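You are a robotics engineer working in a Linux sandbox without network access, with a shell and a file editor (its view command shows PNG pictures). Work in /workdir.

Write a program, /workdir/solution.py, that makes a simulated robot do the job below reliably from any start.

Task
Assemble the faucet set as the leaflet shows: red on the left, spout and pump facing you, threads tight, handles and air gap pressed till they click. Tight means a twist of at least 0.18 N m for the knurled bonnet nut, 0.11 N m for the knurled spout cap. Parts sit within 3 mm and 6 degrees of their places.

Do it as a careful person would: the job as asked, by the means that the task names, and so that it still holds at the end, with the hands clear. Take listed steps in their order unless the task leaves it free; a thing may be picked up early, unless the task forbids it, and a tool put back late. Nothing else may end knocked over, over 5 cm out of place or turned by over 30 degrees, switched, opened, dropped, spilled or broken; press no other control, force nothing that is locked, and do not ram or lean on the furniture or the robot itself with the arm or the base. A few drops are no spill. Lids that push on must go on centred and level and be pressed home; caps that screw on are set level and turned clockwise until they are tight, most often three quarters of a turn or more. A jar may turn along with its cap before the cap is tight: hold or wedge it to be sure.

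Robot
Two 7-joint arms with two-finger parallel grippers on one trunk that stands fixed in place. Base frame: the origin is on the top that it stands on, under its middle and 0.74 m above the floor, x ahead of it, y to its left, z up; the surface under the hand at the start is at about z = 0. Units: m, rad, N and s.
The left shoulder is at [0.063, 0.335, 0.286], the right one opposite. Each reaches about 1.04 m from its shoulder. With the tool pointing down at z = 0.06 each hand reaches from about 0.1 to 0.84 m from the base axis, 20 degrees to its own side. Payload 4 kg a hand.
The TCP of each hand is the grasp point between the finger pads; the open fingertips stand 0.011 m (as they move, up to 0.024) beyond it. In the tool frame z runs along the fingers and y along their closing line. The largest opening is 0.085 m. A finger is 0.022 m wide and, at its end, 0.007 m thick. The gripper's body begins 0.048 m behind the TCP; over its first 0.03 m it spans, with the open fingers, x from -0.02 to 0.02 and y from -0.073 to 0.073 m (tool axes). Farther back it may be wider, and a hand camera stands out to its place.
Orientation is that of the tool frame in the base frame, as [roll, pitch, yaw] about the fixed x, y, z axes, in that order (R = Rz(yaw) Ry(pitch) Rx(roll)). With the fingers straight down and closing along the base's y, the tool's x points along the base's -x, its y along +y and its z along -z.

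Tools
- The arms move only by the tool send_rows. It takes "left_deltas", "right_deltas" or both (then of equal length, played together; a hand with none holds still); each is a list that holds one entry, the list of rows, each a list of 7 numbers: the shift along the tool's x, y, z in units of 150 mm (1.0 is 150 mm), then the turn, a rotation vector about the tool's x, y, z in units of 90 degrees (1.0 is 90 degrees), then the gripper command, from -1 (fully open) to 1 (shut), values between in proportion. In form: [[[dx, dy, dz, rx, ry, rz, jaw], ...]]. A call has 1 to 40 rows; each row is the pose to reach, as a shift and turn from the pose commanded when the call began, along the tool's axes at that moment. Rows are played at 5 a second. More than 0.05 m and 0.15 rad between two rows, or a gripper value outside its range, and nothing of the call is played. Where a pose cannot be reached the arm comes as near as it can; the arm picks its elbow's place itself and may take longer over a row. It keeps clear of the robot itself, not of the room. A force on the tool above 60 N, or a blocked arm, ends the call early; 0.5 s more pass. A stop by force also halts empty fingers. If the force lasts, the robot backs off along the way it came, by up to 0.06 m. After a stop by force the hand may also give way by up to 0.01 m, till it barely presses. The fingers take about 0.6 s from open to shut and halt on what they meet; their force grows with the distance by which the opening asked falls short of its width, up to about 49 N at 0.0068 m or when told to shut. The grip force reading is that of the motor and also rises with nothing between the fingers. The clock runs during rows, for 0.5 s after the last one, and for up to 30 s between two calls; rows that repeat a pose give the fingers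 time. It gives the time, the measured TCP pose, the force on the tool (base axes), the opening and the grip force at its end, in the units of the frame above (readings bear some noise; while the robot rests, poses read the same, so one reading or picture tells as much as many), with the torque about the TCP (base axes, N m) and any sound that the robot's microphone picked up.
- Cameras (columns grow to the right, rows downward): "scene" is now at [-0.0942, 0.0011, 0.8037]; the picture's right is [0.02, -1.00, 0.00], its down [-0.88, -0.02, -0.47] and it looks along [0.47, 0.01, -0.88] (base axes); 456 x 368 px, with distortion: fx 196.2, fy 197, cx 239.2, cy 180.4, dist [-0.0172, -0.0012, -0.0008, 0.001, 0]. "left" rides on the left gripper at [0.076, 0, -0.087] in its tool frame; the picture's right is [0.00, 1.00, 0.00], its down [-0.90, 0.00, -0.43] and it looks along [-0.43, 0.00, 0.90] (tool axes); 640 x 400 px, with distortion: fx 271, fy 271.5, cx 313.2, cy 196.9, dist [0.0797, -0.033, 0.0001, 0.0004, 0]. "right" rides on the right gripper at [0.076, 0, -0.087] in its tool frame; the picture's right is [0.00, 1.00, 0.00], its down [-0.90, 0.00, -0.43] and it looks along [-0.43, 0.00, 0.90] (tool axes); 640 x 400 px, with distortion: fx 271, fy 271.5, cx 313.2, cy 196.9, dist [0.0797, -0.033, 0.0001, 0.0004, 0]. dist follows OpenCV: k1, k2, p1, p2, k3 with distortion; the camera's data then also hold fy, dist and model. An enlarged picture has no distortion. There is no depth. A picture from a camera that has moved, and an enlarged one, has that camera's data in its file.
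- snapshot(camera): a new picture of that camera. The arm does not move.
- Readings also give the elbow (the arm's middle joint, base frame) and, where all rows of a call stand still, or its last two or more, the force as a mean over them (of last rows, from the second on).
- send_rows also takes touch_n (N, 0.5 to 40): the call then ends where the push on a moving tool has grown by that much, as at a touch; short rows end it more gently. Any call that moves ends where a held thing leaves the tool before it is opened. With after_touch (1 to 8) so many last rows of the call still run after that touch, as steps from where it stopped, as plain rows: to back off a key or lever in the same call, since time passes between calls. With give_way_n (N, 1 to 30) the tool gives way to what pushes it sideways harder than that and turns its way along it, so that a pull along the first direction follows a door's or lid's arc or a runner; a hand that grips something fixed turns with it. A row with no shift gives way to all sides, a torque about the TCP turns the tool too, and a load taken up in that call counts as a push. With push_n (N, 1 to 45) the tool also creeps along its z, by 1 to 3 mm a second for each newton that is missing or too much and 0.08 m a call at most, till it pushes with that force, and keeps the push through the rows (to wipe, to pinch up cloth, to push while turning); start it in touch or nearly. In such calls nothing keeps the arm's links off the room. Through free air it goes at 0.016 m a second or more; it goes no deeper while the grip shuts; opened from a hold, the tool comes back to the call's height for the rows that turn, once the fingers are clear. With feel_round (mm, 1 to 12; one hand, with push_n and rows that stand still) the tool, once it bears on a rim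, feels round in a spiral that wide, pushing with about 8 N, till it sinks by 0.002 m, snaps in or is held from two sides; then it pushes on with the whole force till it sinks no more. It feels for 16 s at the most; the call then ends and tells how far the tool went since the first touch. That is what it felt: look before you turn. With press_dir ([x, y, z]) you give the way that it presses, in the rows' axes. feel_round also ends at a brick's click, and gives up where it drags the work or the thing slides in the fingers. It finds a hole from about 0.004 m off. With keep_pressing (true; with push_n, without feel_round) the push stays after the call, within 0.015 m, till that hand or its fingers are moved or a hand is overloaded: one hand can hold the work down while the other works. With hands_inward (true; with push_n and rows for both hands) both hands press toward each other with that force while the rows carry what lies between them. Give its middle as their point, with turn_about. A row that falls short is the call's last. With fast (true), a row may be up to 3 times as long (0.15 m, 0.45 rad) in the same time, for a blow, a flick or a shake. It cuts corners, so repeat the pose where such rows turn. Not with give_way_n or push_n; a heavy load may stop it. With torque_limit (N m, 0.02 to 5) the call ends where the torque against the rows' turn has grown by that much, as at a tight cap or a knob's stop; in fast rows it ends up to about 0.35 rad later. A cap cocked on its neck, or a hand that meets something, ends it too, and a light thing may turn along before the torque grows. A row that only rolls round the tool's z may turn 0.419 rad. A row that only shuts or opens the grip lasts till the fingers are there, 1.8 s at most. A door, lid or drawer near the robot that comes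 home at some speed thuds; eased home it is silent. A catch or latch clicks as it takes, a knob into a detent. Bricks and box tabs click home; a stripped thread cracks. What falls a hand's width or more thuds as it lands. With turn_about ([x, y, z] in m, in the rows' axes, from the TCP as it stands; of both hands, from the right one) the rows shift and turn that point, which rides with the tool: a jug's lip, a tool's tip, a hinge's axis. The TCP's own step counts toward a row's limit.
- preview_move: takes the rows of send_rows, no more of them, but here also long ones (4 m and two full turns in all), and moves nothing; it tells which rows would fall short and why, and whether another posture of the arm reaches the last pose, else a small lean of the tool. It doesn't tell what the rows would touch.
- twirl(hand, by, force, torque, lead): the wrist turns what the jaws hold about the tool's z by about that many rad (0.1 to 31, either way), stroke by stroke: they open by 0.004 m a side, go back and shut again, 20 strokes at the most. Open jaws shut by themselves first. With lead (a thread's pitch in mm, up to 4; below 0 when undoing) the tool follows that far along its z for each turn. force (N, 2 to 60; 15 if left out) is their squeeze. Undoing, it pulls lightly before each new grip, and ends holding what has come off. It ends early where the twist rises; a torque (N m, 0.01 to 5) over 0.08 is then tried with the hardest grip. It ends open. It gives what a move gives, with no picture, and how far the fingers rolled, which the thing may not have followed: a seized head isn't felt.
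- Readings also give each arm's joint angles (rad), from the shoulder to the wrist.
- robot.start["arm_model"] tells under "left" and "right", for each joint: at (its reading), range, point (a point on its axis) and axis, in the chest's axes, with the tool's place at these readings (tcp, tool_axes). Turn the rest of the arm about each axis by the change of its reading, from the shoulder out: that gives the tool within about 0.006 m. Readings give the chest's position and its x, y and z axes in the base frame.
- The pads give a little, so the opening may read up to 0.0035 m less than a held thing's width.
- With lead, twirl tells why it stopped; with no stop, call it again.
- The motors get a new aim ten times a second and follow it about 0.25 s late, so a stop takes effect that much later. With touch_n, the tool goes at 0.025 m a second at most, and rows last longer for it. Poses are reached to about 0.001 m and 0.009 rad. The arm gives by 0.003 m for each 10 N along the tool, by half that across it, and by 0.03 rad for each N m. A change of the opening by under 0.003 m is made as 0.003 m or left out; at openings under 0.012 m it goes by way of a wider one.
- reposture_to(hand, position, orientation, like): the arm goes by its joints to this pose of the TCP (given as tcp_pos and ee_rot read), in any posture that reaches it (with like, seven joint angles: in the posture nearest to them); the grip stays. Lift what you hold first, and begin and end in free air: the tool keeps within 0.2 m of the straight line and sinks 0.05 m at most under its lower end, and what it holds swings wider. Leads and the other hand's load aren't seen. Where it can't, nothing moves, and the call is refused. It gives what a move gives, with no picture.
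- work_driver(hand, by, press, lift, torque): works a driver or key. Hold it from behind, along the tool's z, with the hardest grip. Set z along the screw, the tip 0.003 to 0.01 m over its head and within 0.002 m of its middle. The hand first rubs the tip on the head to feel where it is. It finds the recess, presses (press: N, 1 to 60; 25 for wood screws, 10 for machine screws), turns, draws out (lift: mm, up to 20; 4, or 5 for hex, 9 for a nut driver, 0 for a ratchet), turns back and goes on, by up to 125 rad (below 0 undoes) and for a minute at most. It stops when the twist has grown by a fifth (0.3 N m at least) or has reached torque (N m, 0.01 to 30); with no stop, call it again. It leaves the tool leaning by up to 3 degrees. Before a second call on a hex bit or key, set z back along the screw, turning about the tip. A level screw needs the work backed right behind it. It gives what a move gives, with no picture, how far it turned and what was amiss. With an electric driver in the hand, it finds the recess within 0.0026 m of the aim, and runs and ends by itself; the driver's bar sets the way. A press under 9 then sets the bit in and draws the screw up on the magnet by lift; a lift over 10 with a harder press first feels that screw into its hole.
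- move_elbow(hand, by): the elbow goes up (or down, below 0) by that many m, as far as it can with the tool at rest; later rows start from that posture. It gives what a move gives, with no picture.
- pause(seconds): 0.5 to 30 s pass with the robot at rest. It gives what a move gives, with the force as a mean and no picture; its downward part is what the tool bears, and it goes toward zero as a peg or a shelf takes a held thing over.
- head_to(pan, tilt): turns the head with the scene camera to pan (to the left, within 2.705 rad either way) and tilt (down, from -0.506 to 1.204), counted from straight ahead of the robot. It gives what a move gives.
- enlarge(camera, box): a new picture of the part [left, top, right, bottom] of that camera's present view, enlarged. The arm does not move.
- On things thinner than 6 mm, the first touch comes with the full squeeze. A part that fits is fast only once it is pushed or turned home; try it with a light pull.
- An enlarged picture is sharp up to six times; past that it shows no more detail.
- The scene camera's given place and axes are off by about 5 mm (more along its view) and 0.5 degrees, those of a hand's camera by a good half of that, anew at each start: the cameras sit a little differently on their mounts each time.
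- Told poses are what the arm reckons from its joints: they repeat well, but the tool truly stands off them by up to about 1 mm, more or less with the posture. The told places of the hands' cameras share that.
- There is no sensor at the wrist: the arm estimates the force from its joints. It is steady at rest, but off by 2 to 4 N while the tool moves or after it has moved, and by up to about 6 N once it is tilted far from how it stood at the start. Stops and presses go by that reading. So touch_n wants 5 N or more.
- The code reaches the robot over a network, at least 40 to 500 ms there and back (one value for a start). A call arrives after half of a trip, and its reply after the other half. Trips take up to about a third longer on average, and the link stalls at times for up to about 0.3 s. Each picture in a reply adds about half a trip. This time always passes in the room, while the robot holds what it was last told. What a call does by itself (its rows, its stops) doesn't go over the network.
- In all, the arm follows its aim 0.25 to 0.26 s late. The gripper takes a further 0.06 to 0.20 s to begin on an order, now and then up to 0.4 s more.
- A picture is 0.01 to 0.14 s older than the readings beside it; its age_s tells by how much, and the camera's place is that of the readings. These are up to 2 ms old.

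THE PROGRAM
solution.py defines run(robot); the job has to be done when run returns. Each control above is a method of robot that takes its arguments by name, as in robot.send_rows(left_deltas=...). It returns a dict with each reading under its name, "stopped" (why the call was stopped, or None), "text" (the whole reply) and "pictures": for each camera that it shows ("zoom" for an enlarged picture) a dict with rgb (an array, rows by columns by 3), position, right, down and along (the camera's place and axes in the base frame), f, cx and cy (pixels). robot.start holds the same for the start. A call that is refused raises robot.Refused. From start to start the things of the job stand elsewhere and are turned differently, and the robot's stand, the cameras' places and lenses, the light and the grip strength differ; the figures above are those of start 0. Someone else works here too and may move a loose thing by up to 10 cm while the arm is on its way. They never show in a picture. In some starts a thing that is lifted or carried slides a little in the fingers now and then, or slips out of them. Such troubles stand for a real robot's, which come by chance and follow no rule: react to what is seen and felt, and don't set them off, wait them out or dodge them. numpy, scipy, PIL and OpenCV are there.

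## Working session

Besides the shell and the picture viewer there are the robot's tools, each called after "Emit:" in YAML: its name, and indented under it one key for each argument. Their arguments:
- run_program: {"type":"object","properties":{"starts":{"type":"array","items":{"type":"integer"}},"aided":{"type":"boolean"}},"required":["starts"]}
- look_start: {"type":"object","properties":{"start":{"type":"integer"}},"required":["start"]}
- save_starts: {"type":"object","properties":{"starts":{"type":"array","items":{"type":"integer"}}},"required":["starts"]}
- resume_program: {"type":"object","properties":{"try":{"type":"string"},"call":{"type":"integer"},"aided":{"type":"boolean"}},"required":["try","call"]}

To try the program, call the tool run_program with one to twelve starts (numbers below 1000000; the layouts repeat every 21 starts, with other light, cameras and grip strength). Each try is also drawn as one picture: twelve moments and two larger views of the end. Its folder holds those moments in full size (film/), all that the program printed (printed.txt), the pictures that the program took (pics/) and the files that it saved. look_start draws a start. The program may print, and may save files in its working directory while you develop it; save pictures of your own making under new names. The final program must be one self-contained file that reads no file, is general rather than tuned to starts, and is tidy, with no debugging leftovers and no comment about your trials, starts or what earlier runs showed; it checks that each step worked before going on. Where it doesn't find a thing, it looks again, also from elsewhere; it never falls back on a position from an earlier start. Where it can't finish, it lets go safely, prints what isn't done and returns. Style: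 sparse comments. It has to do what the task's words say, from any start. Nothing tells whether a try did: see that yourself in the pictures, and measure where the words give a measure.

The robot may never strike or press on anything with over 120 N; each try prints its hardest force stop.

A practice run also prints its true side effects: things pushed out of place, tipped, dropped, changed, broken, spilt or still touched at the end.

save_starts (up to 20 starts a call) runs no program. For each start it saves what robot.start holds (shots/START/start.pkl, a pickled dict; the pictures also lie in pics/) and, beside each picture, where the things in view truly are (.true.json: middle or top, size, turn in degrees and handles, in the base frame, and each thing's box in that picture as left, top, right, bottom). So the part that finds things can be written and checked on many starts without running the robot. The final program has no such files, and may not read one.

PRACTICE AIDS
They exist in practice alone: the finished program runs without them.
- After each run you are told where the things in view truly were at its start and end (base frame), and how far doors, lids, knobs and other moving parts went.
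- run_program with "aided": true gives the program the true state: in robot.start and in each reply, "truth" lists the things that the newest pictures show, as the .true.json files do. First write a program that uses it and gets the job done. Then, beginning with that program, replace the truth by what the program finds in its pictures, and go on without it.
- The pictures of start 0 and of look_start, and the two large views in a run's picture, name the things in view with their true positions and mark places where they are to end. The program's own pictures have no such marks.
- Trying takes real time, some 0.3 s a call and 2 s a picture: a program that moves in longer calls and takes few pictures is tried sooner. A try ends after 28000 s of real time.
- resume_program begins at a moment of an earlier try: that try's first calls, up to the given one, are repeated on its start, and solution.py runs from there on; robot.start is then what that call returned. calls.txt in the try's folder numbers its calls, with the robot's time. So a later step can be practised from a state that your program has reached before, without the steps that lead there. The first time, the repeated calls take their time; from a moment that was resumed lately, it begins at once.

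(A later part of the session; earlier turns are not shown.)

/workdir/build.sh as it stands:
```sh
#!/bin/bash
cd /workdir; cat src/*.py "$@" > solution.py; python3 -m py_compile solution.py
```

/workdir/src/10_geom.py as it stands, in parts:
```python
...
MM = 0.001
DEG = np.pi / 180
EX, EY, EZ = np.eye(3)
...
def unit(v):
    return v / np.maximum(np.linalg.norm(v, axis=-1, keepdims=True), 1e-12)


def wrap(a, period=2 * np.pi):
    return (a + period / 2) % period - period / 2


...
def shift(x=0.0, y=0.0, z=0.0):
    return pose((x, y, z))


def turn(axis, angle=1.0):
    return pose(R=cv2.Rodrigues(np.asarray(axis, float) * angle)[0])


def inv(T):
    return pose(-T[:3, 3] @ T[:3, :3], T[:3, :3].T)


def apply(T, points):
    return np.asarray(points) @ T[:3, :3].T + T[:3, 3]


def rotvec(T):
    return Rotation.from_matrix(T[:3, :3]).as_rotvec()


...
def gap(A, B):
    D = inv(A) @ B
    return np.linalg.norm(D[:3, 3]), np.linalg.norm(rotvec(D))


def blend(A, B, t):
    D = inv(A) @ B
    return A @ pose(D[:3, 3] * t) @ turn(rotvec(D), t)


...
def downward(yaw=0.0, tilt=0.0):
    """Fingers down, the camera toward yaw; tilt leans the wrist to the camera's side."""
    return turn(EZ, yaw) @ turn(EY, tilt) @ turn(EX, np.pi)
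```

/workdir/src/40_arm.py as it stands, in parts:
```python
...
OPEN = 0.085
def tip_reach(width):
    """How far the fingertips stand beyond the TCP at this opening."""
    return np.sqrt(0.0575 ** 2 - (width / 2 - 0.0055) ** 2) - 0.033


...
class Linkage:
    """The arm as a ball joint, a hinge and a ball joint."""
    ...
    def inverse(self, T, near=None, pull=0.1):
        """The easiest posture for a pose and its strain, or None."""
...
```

```bash
cd /workdir
cat > src/20_shapes.py <<'EOF'
# ---------------------------------------------------------------- shapes (drawn in mm)

WOOD, GREY, BRASS, RED, BLUE, GREEN, DARK, CHROME = range(8)


class Shape:
    """A surface as points with normals and finish, with its creases and its turned faces."""

    def __init__(self):
        self.skin = np.zeros((0, 7))
        self.creases = np.zeros((0, 6))
        self.turned = np.zeros((0, 13))

    def add(self, name, *columns):
        count = len(columns[0])
        block = np.column_stack([np.full(count, c) if np.isscalar(c) else c for c in columns])
        setattr(self, name, np.vstack([getattr(self, name), block]))

    def lathe(self, finish, profile, T=pose(), rings=(), step=0.8):
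        """Turns a profile of (radius, height), listed with the solid on its left, about z."""
        profile = np.array(profile, float)
        for a, b in zip(profile, profile[1:]):
            normal = unit(np.array([b[1] - a[1], a[0] - b[0]]))
            count = int(np.ceil(np.linalg.norm(b - a) / step))
            rz = a + np.outer((np.arange(count) + 0.5) / count, b - a)
            for r, z in rz:
                out = circle(r, step)
                self.add('skin', apply(T, (out * r + EZ * z) * MM),
                         (out * normal[0] + EZ * normal[1]) @ T[:3, :3].T, finish)
            if normal[0] > 0.2:
                self.add('turned', apply(T, np.outer(rz[:, 1], EZ) * MM), rz[:, 0] * MM,
                         np.tile([*T[:3, 2], *normal, 0, 0, 0, 0], (count, 1)))
        for r, z in rings:
            out = circle(r, step)
            self.add('creases', apply(T, (out * r + EZ * z) * MM), np.cross(EZ, out) @ T[:3, :3].T)
        return self

    def tube(self, finish, path, radius):
        path = np.array(path, float)
        for a, b in zip(path, path[1:]):
            self.lathe(finish, [(radius, 0), (radius, np.linalg.norm(b - a))], pointing(a * MM, b - a))
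        return self

    def slab(self, finish, half, corner, low, high, holes=(), step=1.0):
        """A plate with rounded corners and round holes of (x, y, radius)."""
        inner = np.array(half) - corner
        grid = np.stack(np.meshgrid(*[np.arange(-h, h + 0.01, step) for h in half]), -1).reshape(-1, 2)
        keep = np.linalg.norm(grid - np.clip(grid, -inner, inner), axis=1) <= corner
        for x, y, r in holes:
            keep &= np.hypot(*(grid - (x, y)).T) > r
            self.lathe(finish, [(r, high), (r, high - 2)], shift(x * MM, y * MM), [(r, high)])
        top = np.column_stack([grid[keep], np.full(keep.sum(), high)])
        self.add('skin', top * MM, np.tile(EZ, (len(top), 1)), finish)
        rim = circle(np.hypot(*half), step / 3)[:, :2] * np.hypot(*half)
        for _ in range(2):
            base = np.clip(rim, -inner, inner)
            normal = unit(rim - base)
            rim = base + normal * corner
        rim, index = np.unique(np.round(rim / step), axis=0, return_index=True)
        rim, normal = (base + normal * corner)[index], np.pad(normal[index], ((0, 0), (0, 1)))
        for z in np.arange(low, high, step):
            self.add('skin', np.column_stack([rim, np.full(len(rim), z)]) * MM, normal, finish)
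        self.add('creases', np.column_stack([rim, np.full(len(rim), high)]) * MM, np.cross(EZ, normal))
        return self

    def hull(self, cell=0.004):
        points = self.skin[:, :3]
        return points[np.unique(np.round(points / cell), axis=0, return_index=True)[1]]


def circle(radius, step):
    a = np.linspace(0, 2 * np.pi, max(3, int(2 * np.pi * radius / step)), endpoint=False)
    return np.column_stack([np.cos(a), np.sin(a), 0 * a])


def pointing(origin, direction):
    z = unit(np.asarray(direction, float))
    x = unit(np.cross(EY if abs(z[1]) < 0.9 else EX, z))
    return pose(origin, np.column_stack([x, np.cross(z, x), z]))


def block(centre, half, step=0.005):
    """Points on the faces of an upright box that stands on the bench."""
    axes = [np.linspace(-h, h, int(2 * h / step) + 2) for h in half]
    grid = np.stack(np.meshgrid(*axes), -1).reshape(-1, 3)
    return grid[(np.abs(grid) >= np.array(half) - 1e-9).any(1)] + centre


EOF
cat >> src/40_arm.py <<'EOF'
def hand_boxes(width):
    """Middles and half sizes of the boxes that enclose one side of the hand."""
    tip, w = tip_reach(width) / MM, width / 2 / MM
    spans = np.array([[(-11, 11), (w, w + 7.5), (tip - 20, tip)],
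                      [(-11, 11), (w, w + 13), (tip - 38, tip - 20)],
                      [(-19, 19), (w, w + 30), (tip - 62, tip - 38)],
                      [(-20, 20), (-1, 64 + w / 4.7), (-100, -48)],
                      [(-45, 45), (-1, 45), (-300, -78)],
                      [(40, 104), (-1, 26), (-125, -70)]]) * MM
    return spans.mean(2), np.diff(spans)[..., 0] / 2


def hand_clearance(T, width, cloud, limit=0.03):
    """The least distance between the hand at T and the obstacle points."""
    p = apply(inv(T), cloud)
    p[:, 1] = np.abs(p[:, 1])
    p = p[(p[:, 2] < 0.025 + limit) & (p[:, 1] < 0.075 + limit) & (np.abs(p[:, 0] - 0.03) < 0.075 + limit)]
    if not len(p):
        return limit
    middle, half = hand_boxes(width)
    d = np.abs(p[:, None] - middle) - half
    return min(limit, (np.linalg.norm(np.maximum(d, 0), axis=2) + np.minimum(d.max(2), 0)).min())


def hand_bottom(T, width):
    """The heights of the lowest points of the fingertips and of the rest of the hand."""
    middle, half = hand_boxes(width)
    up = T[2, :3] * [1, -np.sign(T[2, 1]), 1]
    low = T[2, 3] + middle @ up - half @ np.abs(up)
    return low[0], low[1:].min()


class Arm:
    def __init__(self, cell, name):
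        start = cell.robot.start
        self.cell, self.name = cell, name
        self.links = Linkage(start['arm_model'][name], np.array(start['chest position']))
        self.aim = self.pose
        self.opening = OPEN

    def read(self, key):
        return np.array(self.cell.reading[f'{self.name}_{key}'])

    @property
    def pose(self):
        return pose(self.read('tcp_pos'), Rotation.from_euler('xyz', self.read('ee_rot')).as_matrix())

    @property
    def joints(self):
        return self.read('joint angles')

    @property
    def width(self):
        return float(self.read('grip_width'))

    def rows(self, poses):
        jaw = float(np.clip(1 - 2 * self.opening / OPEN, -1, 1))
        steps = [inv(self.aim) @ T for T in poses]
        return {self.name + '_deltas': [[[*map(float, D[:3, 3] / 0.15), *map(float, rotvec(D) / (np.pi / 2)), jaw]
                                         for D in steps]]}

    def path(self, goals, step=0.04, swing=0.14):
        poses, here = [], self.aim
        for goal in goals:
            far, angle = gap(here, goal)
            count = max(1, int(np.ceil(max(far / step, angle / swing))))
            poses += [blend(here, goal, (i + 1) / count) for i in range(count)]
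            here = goal
        return poses

    def play(self, poses, **options):
        """Plays the poses as rows; tells whether they all were reached."""
        for i in range(0, len(poses), 40):
            part = poses[i:i + 40]
            reply = self.cell.call('send_rows', **self.rows(part), **options)
            short = reply['stopped'] or 'out of reach' in reply['text']
            self.aim = self.pose if short or 'push_n' in options else part[-1]
            if short:
                return False
        return True

    def line(self, *goals, step=0.04, **options):
        return self.play(self.path(goals, step), **options)

    def jaws(self, opening):
        self.opening = opening
        self.play([self.aim])
        return self.width

    def jump(self, T, q):
        reply = self.cell.call('reposture_to', hand=self.name, position=T[:3, 3].tolist(), like=q.tolist(),
                               orientation=Rotation.from_matrix(T[:3, :3]).as_euler('xyz').tolist())
        self.aim = self.pose if reply['stopped'] else T
        return not reply['stopped']


EOF
cat > dev/t2.py <<'EOF'
import time, pickle
np.set_printoptions(precision=4, suppress=True, linewidth=200)
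def extra(d):
    return ' | '.join(l for l in d['text'].split('\n') if not l.startswith(('time_s', 'left_', 'right_', 'chest', 'head pan', 'left joints', 'right joints')))
class Cell:
    def __init__(s, robot):
        s.robot, s.reading, s.n = robot, dict(robot.start), 0
    def call(s, name, **kw):
        d = getattr(s.robot, name)(**kw); s.reading.update(d); s.n += 1
        e = extra(d)
        if e and name not in ('enlarge',): print('     >', s.n, name, e[:420])
        return d
def run(robot):
    c = Cell(robot); L, R = Arm(c, 'left'), Arm(c, 'right')
    def tr(name, near=None):
        l = [t for t in c.reading['truth'] if t['name'] == name]
        if near is not None: l.sort(key=lambda t: np.linalg.norm(np.array(t['centre'][:2]) - near[:2]))
        return l[0] if l else None
    start = {}
    for t in robot.start['truth']: start.setdefault(t['name'], []).append(t)
    sp = start['swivel spout'][0]['centre']; F = np.array([sp[0] - 0.071, sp[1] + 0.385, 0])
    def go(a, T):
        q, _ = a.links.inverse(T, a.joints); a.jump(T, q)
    def log(tag, a, name, near=None):
        t = tr(name, a.pose[:3, 3]); 
        print(c.n, tag, 'tcp', (a.pose[:3, 3] * 1000).round(1), 'F', a.read('wrist_force'), 'M', a.read('wrist_torque'), 'w', a.width, a.read('finger_force'), '|', t and (t['centre'], t['yaw'], t['tilt'], t['foot_top_z']), c.reading['time_s'])
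    def shot(a, n, box=(200, 110, 420, 300)):
        d = c.call('enlarge', camera=a.name, box=list(box)); p = d['pictures']['zoom']
        pickle.dump((p, L.pose, R.pose, d.get('truth')), open(n + '.pkl', 'wb')); cv2.imwrite(n + '.png', p['rgb'][::-1, ::-1, ::-1])
    park = {L: shift(0.4, 0.42, 0.33) @ downward(0), R: shift(0.4, -0.42, 0.33) @ downward(0)}
    go(R, shift(0.42, -0.2, 0.3) @ downward(-np.pi / 2, 1.3))
    go(L, shift(0.4, 0.1, 0.25) @ downward(np.pi / 2)); shot(R, 'g_open', (120, 0, 520, 220))
    L.jaws(0.03); shot(R, 'g_30', (120, 0, 520, 220))
    go(L, shift(0.4, 0.1, 0.25) @ downward(0)); shot(R, 'g_side', (120, 0, 520, 220))
    go(R, park[R])
    last = [L]
    def job(a, name, P, tipz, w, goal, yaw0=0.0, yaw1=0.0, tilt=0.0, high=0.25, push=15, off=(0, 0, 0), lift=0.12):
        print('=====', name)
        if last[0] is not a: go(last[0], park[last[0]])
        last[0] = a
        G = pose(off) @ shift(z=tipz) @ downward(yaw0, tilt) @ shift(z=-tip_reach(w))
        T = pose(P) @ G
        a.opening = min(OPEN, w + 0.02)
        H = T.copy(); H[2, 3] = high
        go(a, H); a.line(shift(z=0.04) @ T); a.line(T, step=0.015); log('at', a, name)
        a.jaws(0); log('grip', a, name)
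        a.line(shift(z=lift) @ T, H, step=0.03); log('lift', a, name); shot(a, 'h_' + name.replace(' ', '_'))
        S = pose(F + goal) @ turn(EZ, yaw1 - yaw0) @ G
        H = S.copy(); H[2, 3] = max(high, S[2, 3] + lift)
        go(a, H); log('over', a, name)
        return S
    def seat(a, name, S, above, push):
        a.line(shift(z=above) @ S, step=0.02); log('above', a, name)
        a.line(shift(z=-0.01) @ S, step=0.004, touch_n=7); log('touch', a, name)
        if push:
            a.play([a.aim] * 12, push_n=push); log('push', a, name)
    def leave(a, name, w):
        a.jaws(min(OPEN, w + 0.015)); log('open', a, name)
        a.line(shift(z=0.1) @ a.aim); shot(a, 'p_' + name.replace(' ', '_'), (200, 60, 420, 200)); log('left', a, name)
    def P(name, i=0): return np.array([*start[name][i]['centre'][:2], 0])
    def Y(name): return start[name][0]['yaw'] * DEG
    n = 'hot cartridge'; S = job(L, n, P(n), 0.045, 0.009, [0, 0.1, 0.092]); seat(L, n, S, 0.035, 10); leave(L, n, 0.009)
    n = 'cold cartridge'; S = job(R, n, P(n), 0.032, 0.014, [0, -0.1, 0.092]); seat(R, n, S, 0.035, 10); leave(R, n, 0.014)
    n = 'deck plate'; y = Y(n); e = np.array([np.cos(y), np.sin(y), 0])
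    S = job(L, n, P(n), 0.003, 0.056, [0, 0, 0.082], y, -np.pi / 2, off=e * 0.042); seat(L, n, S, 0.105, 10); leave(L, n, 0.056)
    n = 'knurled bonnet nut'
    i = int(start[n][0]['centre'][1] < 0)
    S = job(L, n, P(n, i), 0.005, 0.041, [0, 0.1, 0.107], 0.4 + np.pi, 0.4 + np.pi - 3.0, tilt=0.3); seat(L, n, S, 0.06, 0); leave(L, n, 0.041)
    t = tr(n, F + [0, 0.1, 0]); z = t['foot_top_z'][0]
    T = pose(F + [0, 0.1, z + 0.005]) @ downward(0) @ shift(z=-tip_reach(0.041))
    go(L, shift(z=0.08) @ T); L.line(T, step=0.015)
    for k in range(2):
        c.call('twirl', hand='left', by=20, force=20, torque=0.3, lead=1.5); L.aim = L.pose; log('twirl', L, n); print(L.joints)
    L.opening = 0.06; leave(L, n, 0.041)
    n = 'swivel spout'
    S = job(R, n, np.array([sp[0] + 0.084, sp[1], 0.01]), 0.026, 0.038, [0, 0, 0.102], 0, 0, high=0.27); seat(R, n, S, 0.08, 20); leave(R, n, 0.038)
    n = 'knurled spout cap'
    S = job(R, n, P(n), 0.002, 0.037, [0, 0, 0.165]); seat(R, n, S, 0.025, 0)
    for k in range(2):
        c.call('twirl', hand='right', by=20, force=20, torque=0.2, lead=1.5); R.aim = R.pose; log('twirl', R, n); print(R.joints)
    R.opening = 0.06; leave(R, n, 0.037)
    n = 'hot faucet handle'; y = wrap(Y(n), np.pi / 2) + np.pi / 4
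    S = job(L, n, P(n), 0.008, 0.05, [0, 0.1, 0.102], y, np.pi / 4); seat(L, n, S, 0.065, 40); leave(L, n, 0.05)
    n = 'cold faucet handle'; y = wrap(Y(n), np.pi / 2) + np.pi / 4
    S = job(R, n, P(n), 0.046, 0.036, [0, -0.1, 0.102], y, np.pi / 4); seat(R, n, S, 0.065, 40); leave(R, n, 0.05)
    n = 'air gap cap'; S = job(L, n, P(n), 0.002, 0.035, [0, -0.178, 0.103], high=0.28); seat(L, n, S, 0.025, 40); leave(L, n, 0.035)
    n = 'soap pump collar'; S = job(L, n, P(n), 0.018, 0.039, [0, 0.178, 0.066], np.pi / 2, np.pi / 2); seat(L, n, S, 0.025, 20); leave(L, n, 0.039)
    n = 'air gap cover'; S = job(R, n, P(n), 0.02, 0.043, [0, -0.178, 0.085], 0, -np.pi / 2); seat(R, n, S, 0.045, 40); leave(R, n, 0.043)
    n = 'soap pump'; S = job(L, n, P(n) + [0.0305, 0, 0], 0.085, 0.026, [0, 0.178, 0.027], 0, 0, high=0.27); seat(L, n, S, 0.085, 20); leave(L, n, 0.026)
    go(L, park[L])
    c.call('head_to', pan=0.0, tilt=1.0); c.call('enlarge', camera='scene', box=[160, 120, 320, 240])
    for t in c.reading['truth']: print(t)
EOF
./build.sh dev/t2.py
```

```text
(no output)
```

Emit:
run_program:
  starts: [1]
  aided: true

```text
start 1: the program ran to its end; ended at 562 s after 182 calls; force stops 1, the hardest at 67 N; side effects: none; picture: runs/007_start1/film.png
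truly, at the start (base frame, m): hot cartridge middle [0.414, 0.336, 0.032], turned -65.0 degrees; cold cartridge middle [0.268, -0.172, 0.032], turned -87.0 degrees; deck plate middle [0.157, 0.154, 0.01], turned -103.0 degrees; swivel spout middle [0.436, -0.385, 0.056], turned -90.0 degrees; soap pump collar middle [0.584, 0.285, 0.018], turned -73.0 degrees; soap pump middle [0.47, 0.385, 0.058], turned -90.0 degrees; knurled bonnet nut middle [0.239, 0.414, 0.009], turned 8.0 degrees; hot faucet handle middle [0.504, 0.2, 0.034], turned 112.0 degrees; knurled bonnet nut middle [0.196, -0.319, 0.009], turned 86.0 degrees; cold faucet handle middle [0.468, -0.067, 0.034], turned 132.0 degrees; knurled spout cap middle [0.326, -0.494, 0.012], turned 78.0 degrees; air gap cap middle [0.57, 0.409, 0.009], turned 177.0 degrees; air gap cover middle [0.405, -0.305, 0.023], turned -61.0 degrees
truly, at the end (base frame, m): hot cartridge middle [0.365, 0.1, 0.126], turned -65.0 degrees; cold cartridge middle [0.364, -0.1, 0.126], turned -76.0 degrees; deck plate middle [0.364, -0.001, 0.094], turned -90.0 degrees; swivel spout middle [0.532, -0.183, 0.015], turned 97.0 degrees; soap pump collar middle [0.365, 0.178, 0.084], turned -76.0 degrees; soap pump middle [0.335, 0.178, 0.082], turned -90.0 degrees; knurled bonnet nut middle [0.239, 0.414, 0.009], turned 8.0 degrees; hot faucet handle middle [0.365, 0.1, 0.139], turned 89.0 degrees; knurled bonnet nut middle [0.196, -0.319, 0.009], turned 86.0 degrees; cold faucet handle middle [0.337, -0.104, 0.152], turned -163.0 degrees; knurled spout cap middle [0.365, 0.0, 0.181], turned 78.0 degrees; air gap cap middle [0.442, -0.225, 0.009], turned -144.0 degrees; air gap cover middle [0.365, -0.178, 0.111], turned -151.0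 degrees; pocket screw box middle [0.5, 0.56, 0.038], turned 5.0 degrees; cabinet screw box middle [0.52, -0.56, 0.038], turned -6.0 degrees; silicone tube middle [0.72, -0.58, 0.145], turned -90.0 degrees
0416 0.0 | ([0.335, 0.178, 0.082], -90.0, 0, [0.027, 0.136]) 556.2
     > 180 reposture_to stops so far: 1, the hardest at 67 N
     > 181 head_to stops so far: 1, the hardest at 67 N
{'name': 'hot cartridge', 'centre': [0.365, 0.1, 0.126], 'size': [0.027, 0.027, 0.064], 'yaw': -65.0, 'tilt': 0, 'foot_top_z': [0.094, 0.158]}
{'name': 'cold cartridge', 'centre': [0.364, -0.1, 0.126], 'size': [0.027, 0.027, 0.064], 'yaw': -76.0, 'tilt': 4, 'foot_top_z': [0.093, 0.159]}
{'name': 'deck plate', 'centre': [0.364, -0.001, 0.094], 'size': [0.26, 0.056, 0.02], 'yaw': -90.0, 'tilt': 0, 'foot_top_z': [0.084, 0.104]}
{'name': 'swivel spout', 'centre': [0.532, -0.183, 0.015], 'size': [0.038, 0.202, 0.096], 'yaw': 97.0, 'tilt': 90, 'foot_top_z': [-0.009, 0.039]}
{'name': 'soap pump collar', 'centre': [0.365, 0.178, 0.084], 'size': [0.04, 0.038, 0.036], 'yaw': -76.0, 'tilt': 0, 'foot_top_z': [0.066, 0.102]}
{'name': 'soap pump', 'centre': [0.335, 0.178, 0.082], 'size': [0.026, 0.087, 0.109], 'yaw': -90.0, 'tilt': 0, 'foot_top_z': [0.027, 0.136]}
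{'name': 'knurled bonnet nut', 'centre': [0.239, 0.414, 0.009], 'size': [0.041, 0.041, 0.018], 'yaw': 8.0, 'tilt': 0, 'foot_top_z': [0.0, 0.018]}
{'name': 'hot faucet handle', 'centre': [0.365, 0.1, 0.139], 'size': [0.058, 0.058, 0.067], 'yaw': 89.0, 'tilt': 0, 'foot_top_z': [0.105, 0.172]}
{'name': 'knurled bonnet nut', 'centre': [0.196, -0.319, 0.009], 'size': [0.041, 0.041, 0.018], 'yaw': 86.0, 'tilt': 0, 'foot_top_z': [0.0, 0.018]}
{'name': 'cold faucet handle', 'centre': [0.337, -0.104, 0.152], 'size': [0.058, 0.058, 0.067], 'yaw': -163.0, 'tilt': 54, 'foot_top_z': [0.106, 0.198]}
{'name': 'knurled spout cap', 'centre': [0.365, 0.0, 0.181], 'size': [0.037, 0.037, 0.024], 'yaw': 78.0, 'tilt': 0, 'foot_top_z': [0.169, 0.193]}
{'name': 'air gap cap', 'centre': [0.442, -0.225, 0.009], 'size': [0.035, 0.035, 0.018], 'yaw': -144.0, 'tilt': 180, 'foot_top_z': [0.0, 0.018]}
{'name': 'air gap cover', 'centre': [0.365, -0.178, 0.111], 'size': [0.043, 0.043, 0.046], 'yaw': -151.0, 'tilt': 0, 'foot_top_z': [0.088, 0.134]}
{'name': 'pocket screw box', 'centre': [0.5, 0.56, 0.038], 'size': [0.11, 0.07, 0.075], 'yaw': 5.0, 'tilt': 0, 'foot_top_z': [0.0, 0.075]}
{'name': 'cabinet screw box', 'centre': [0.52, -0.56, 0.038], 'size': [0.11, 0.07, 0.075], 'yaw': -6.0, 'tilt': 0, 'foot_top_z': [0.0, 0.075]}
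{'name': 'silicone tube', 'centre': [0.72, -0.58, 0.145], 'size': [0.047, 0.047, 0.29], 'yaw': -90.0, 'tilt': 0, 'foot_top_z': [0.0, 0.29]}
```

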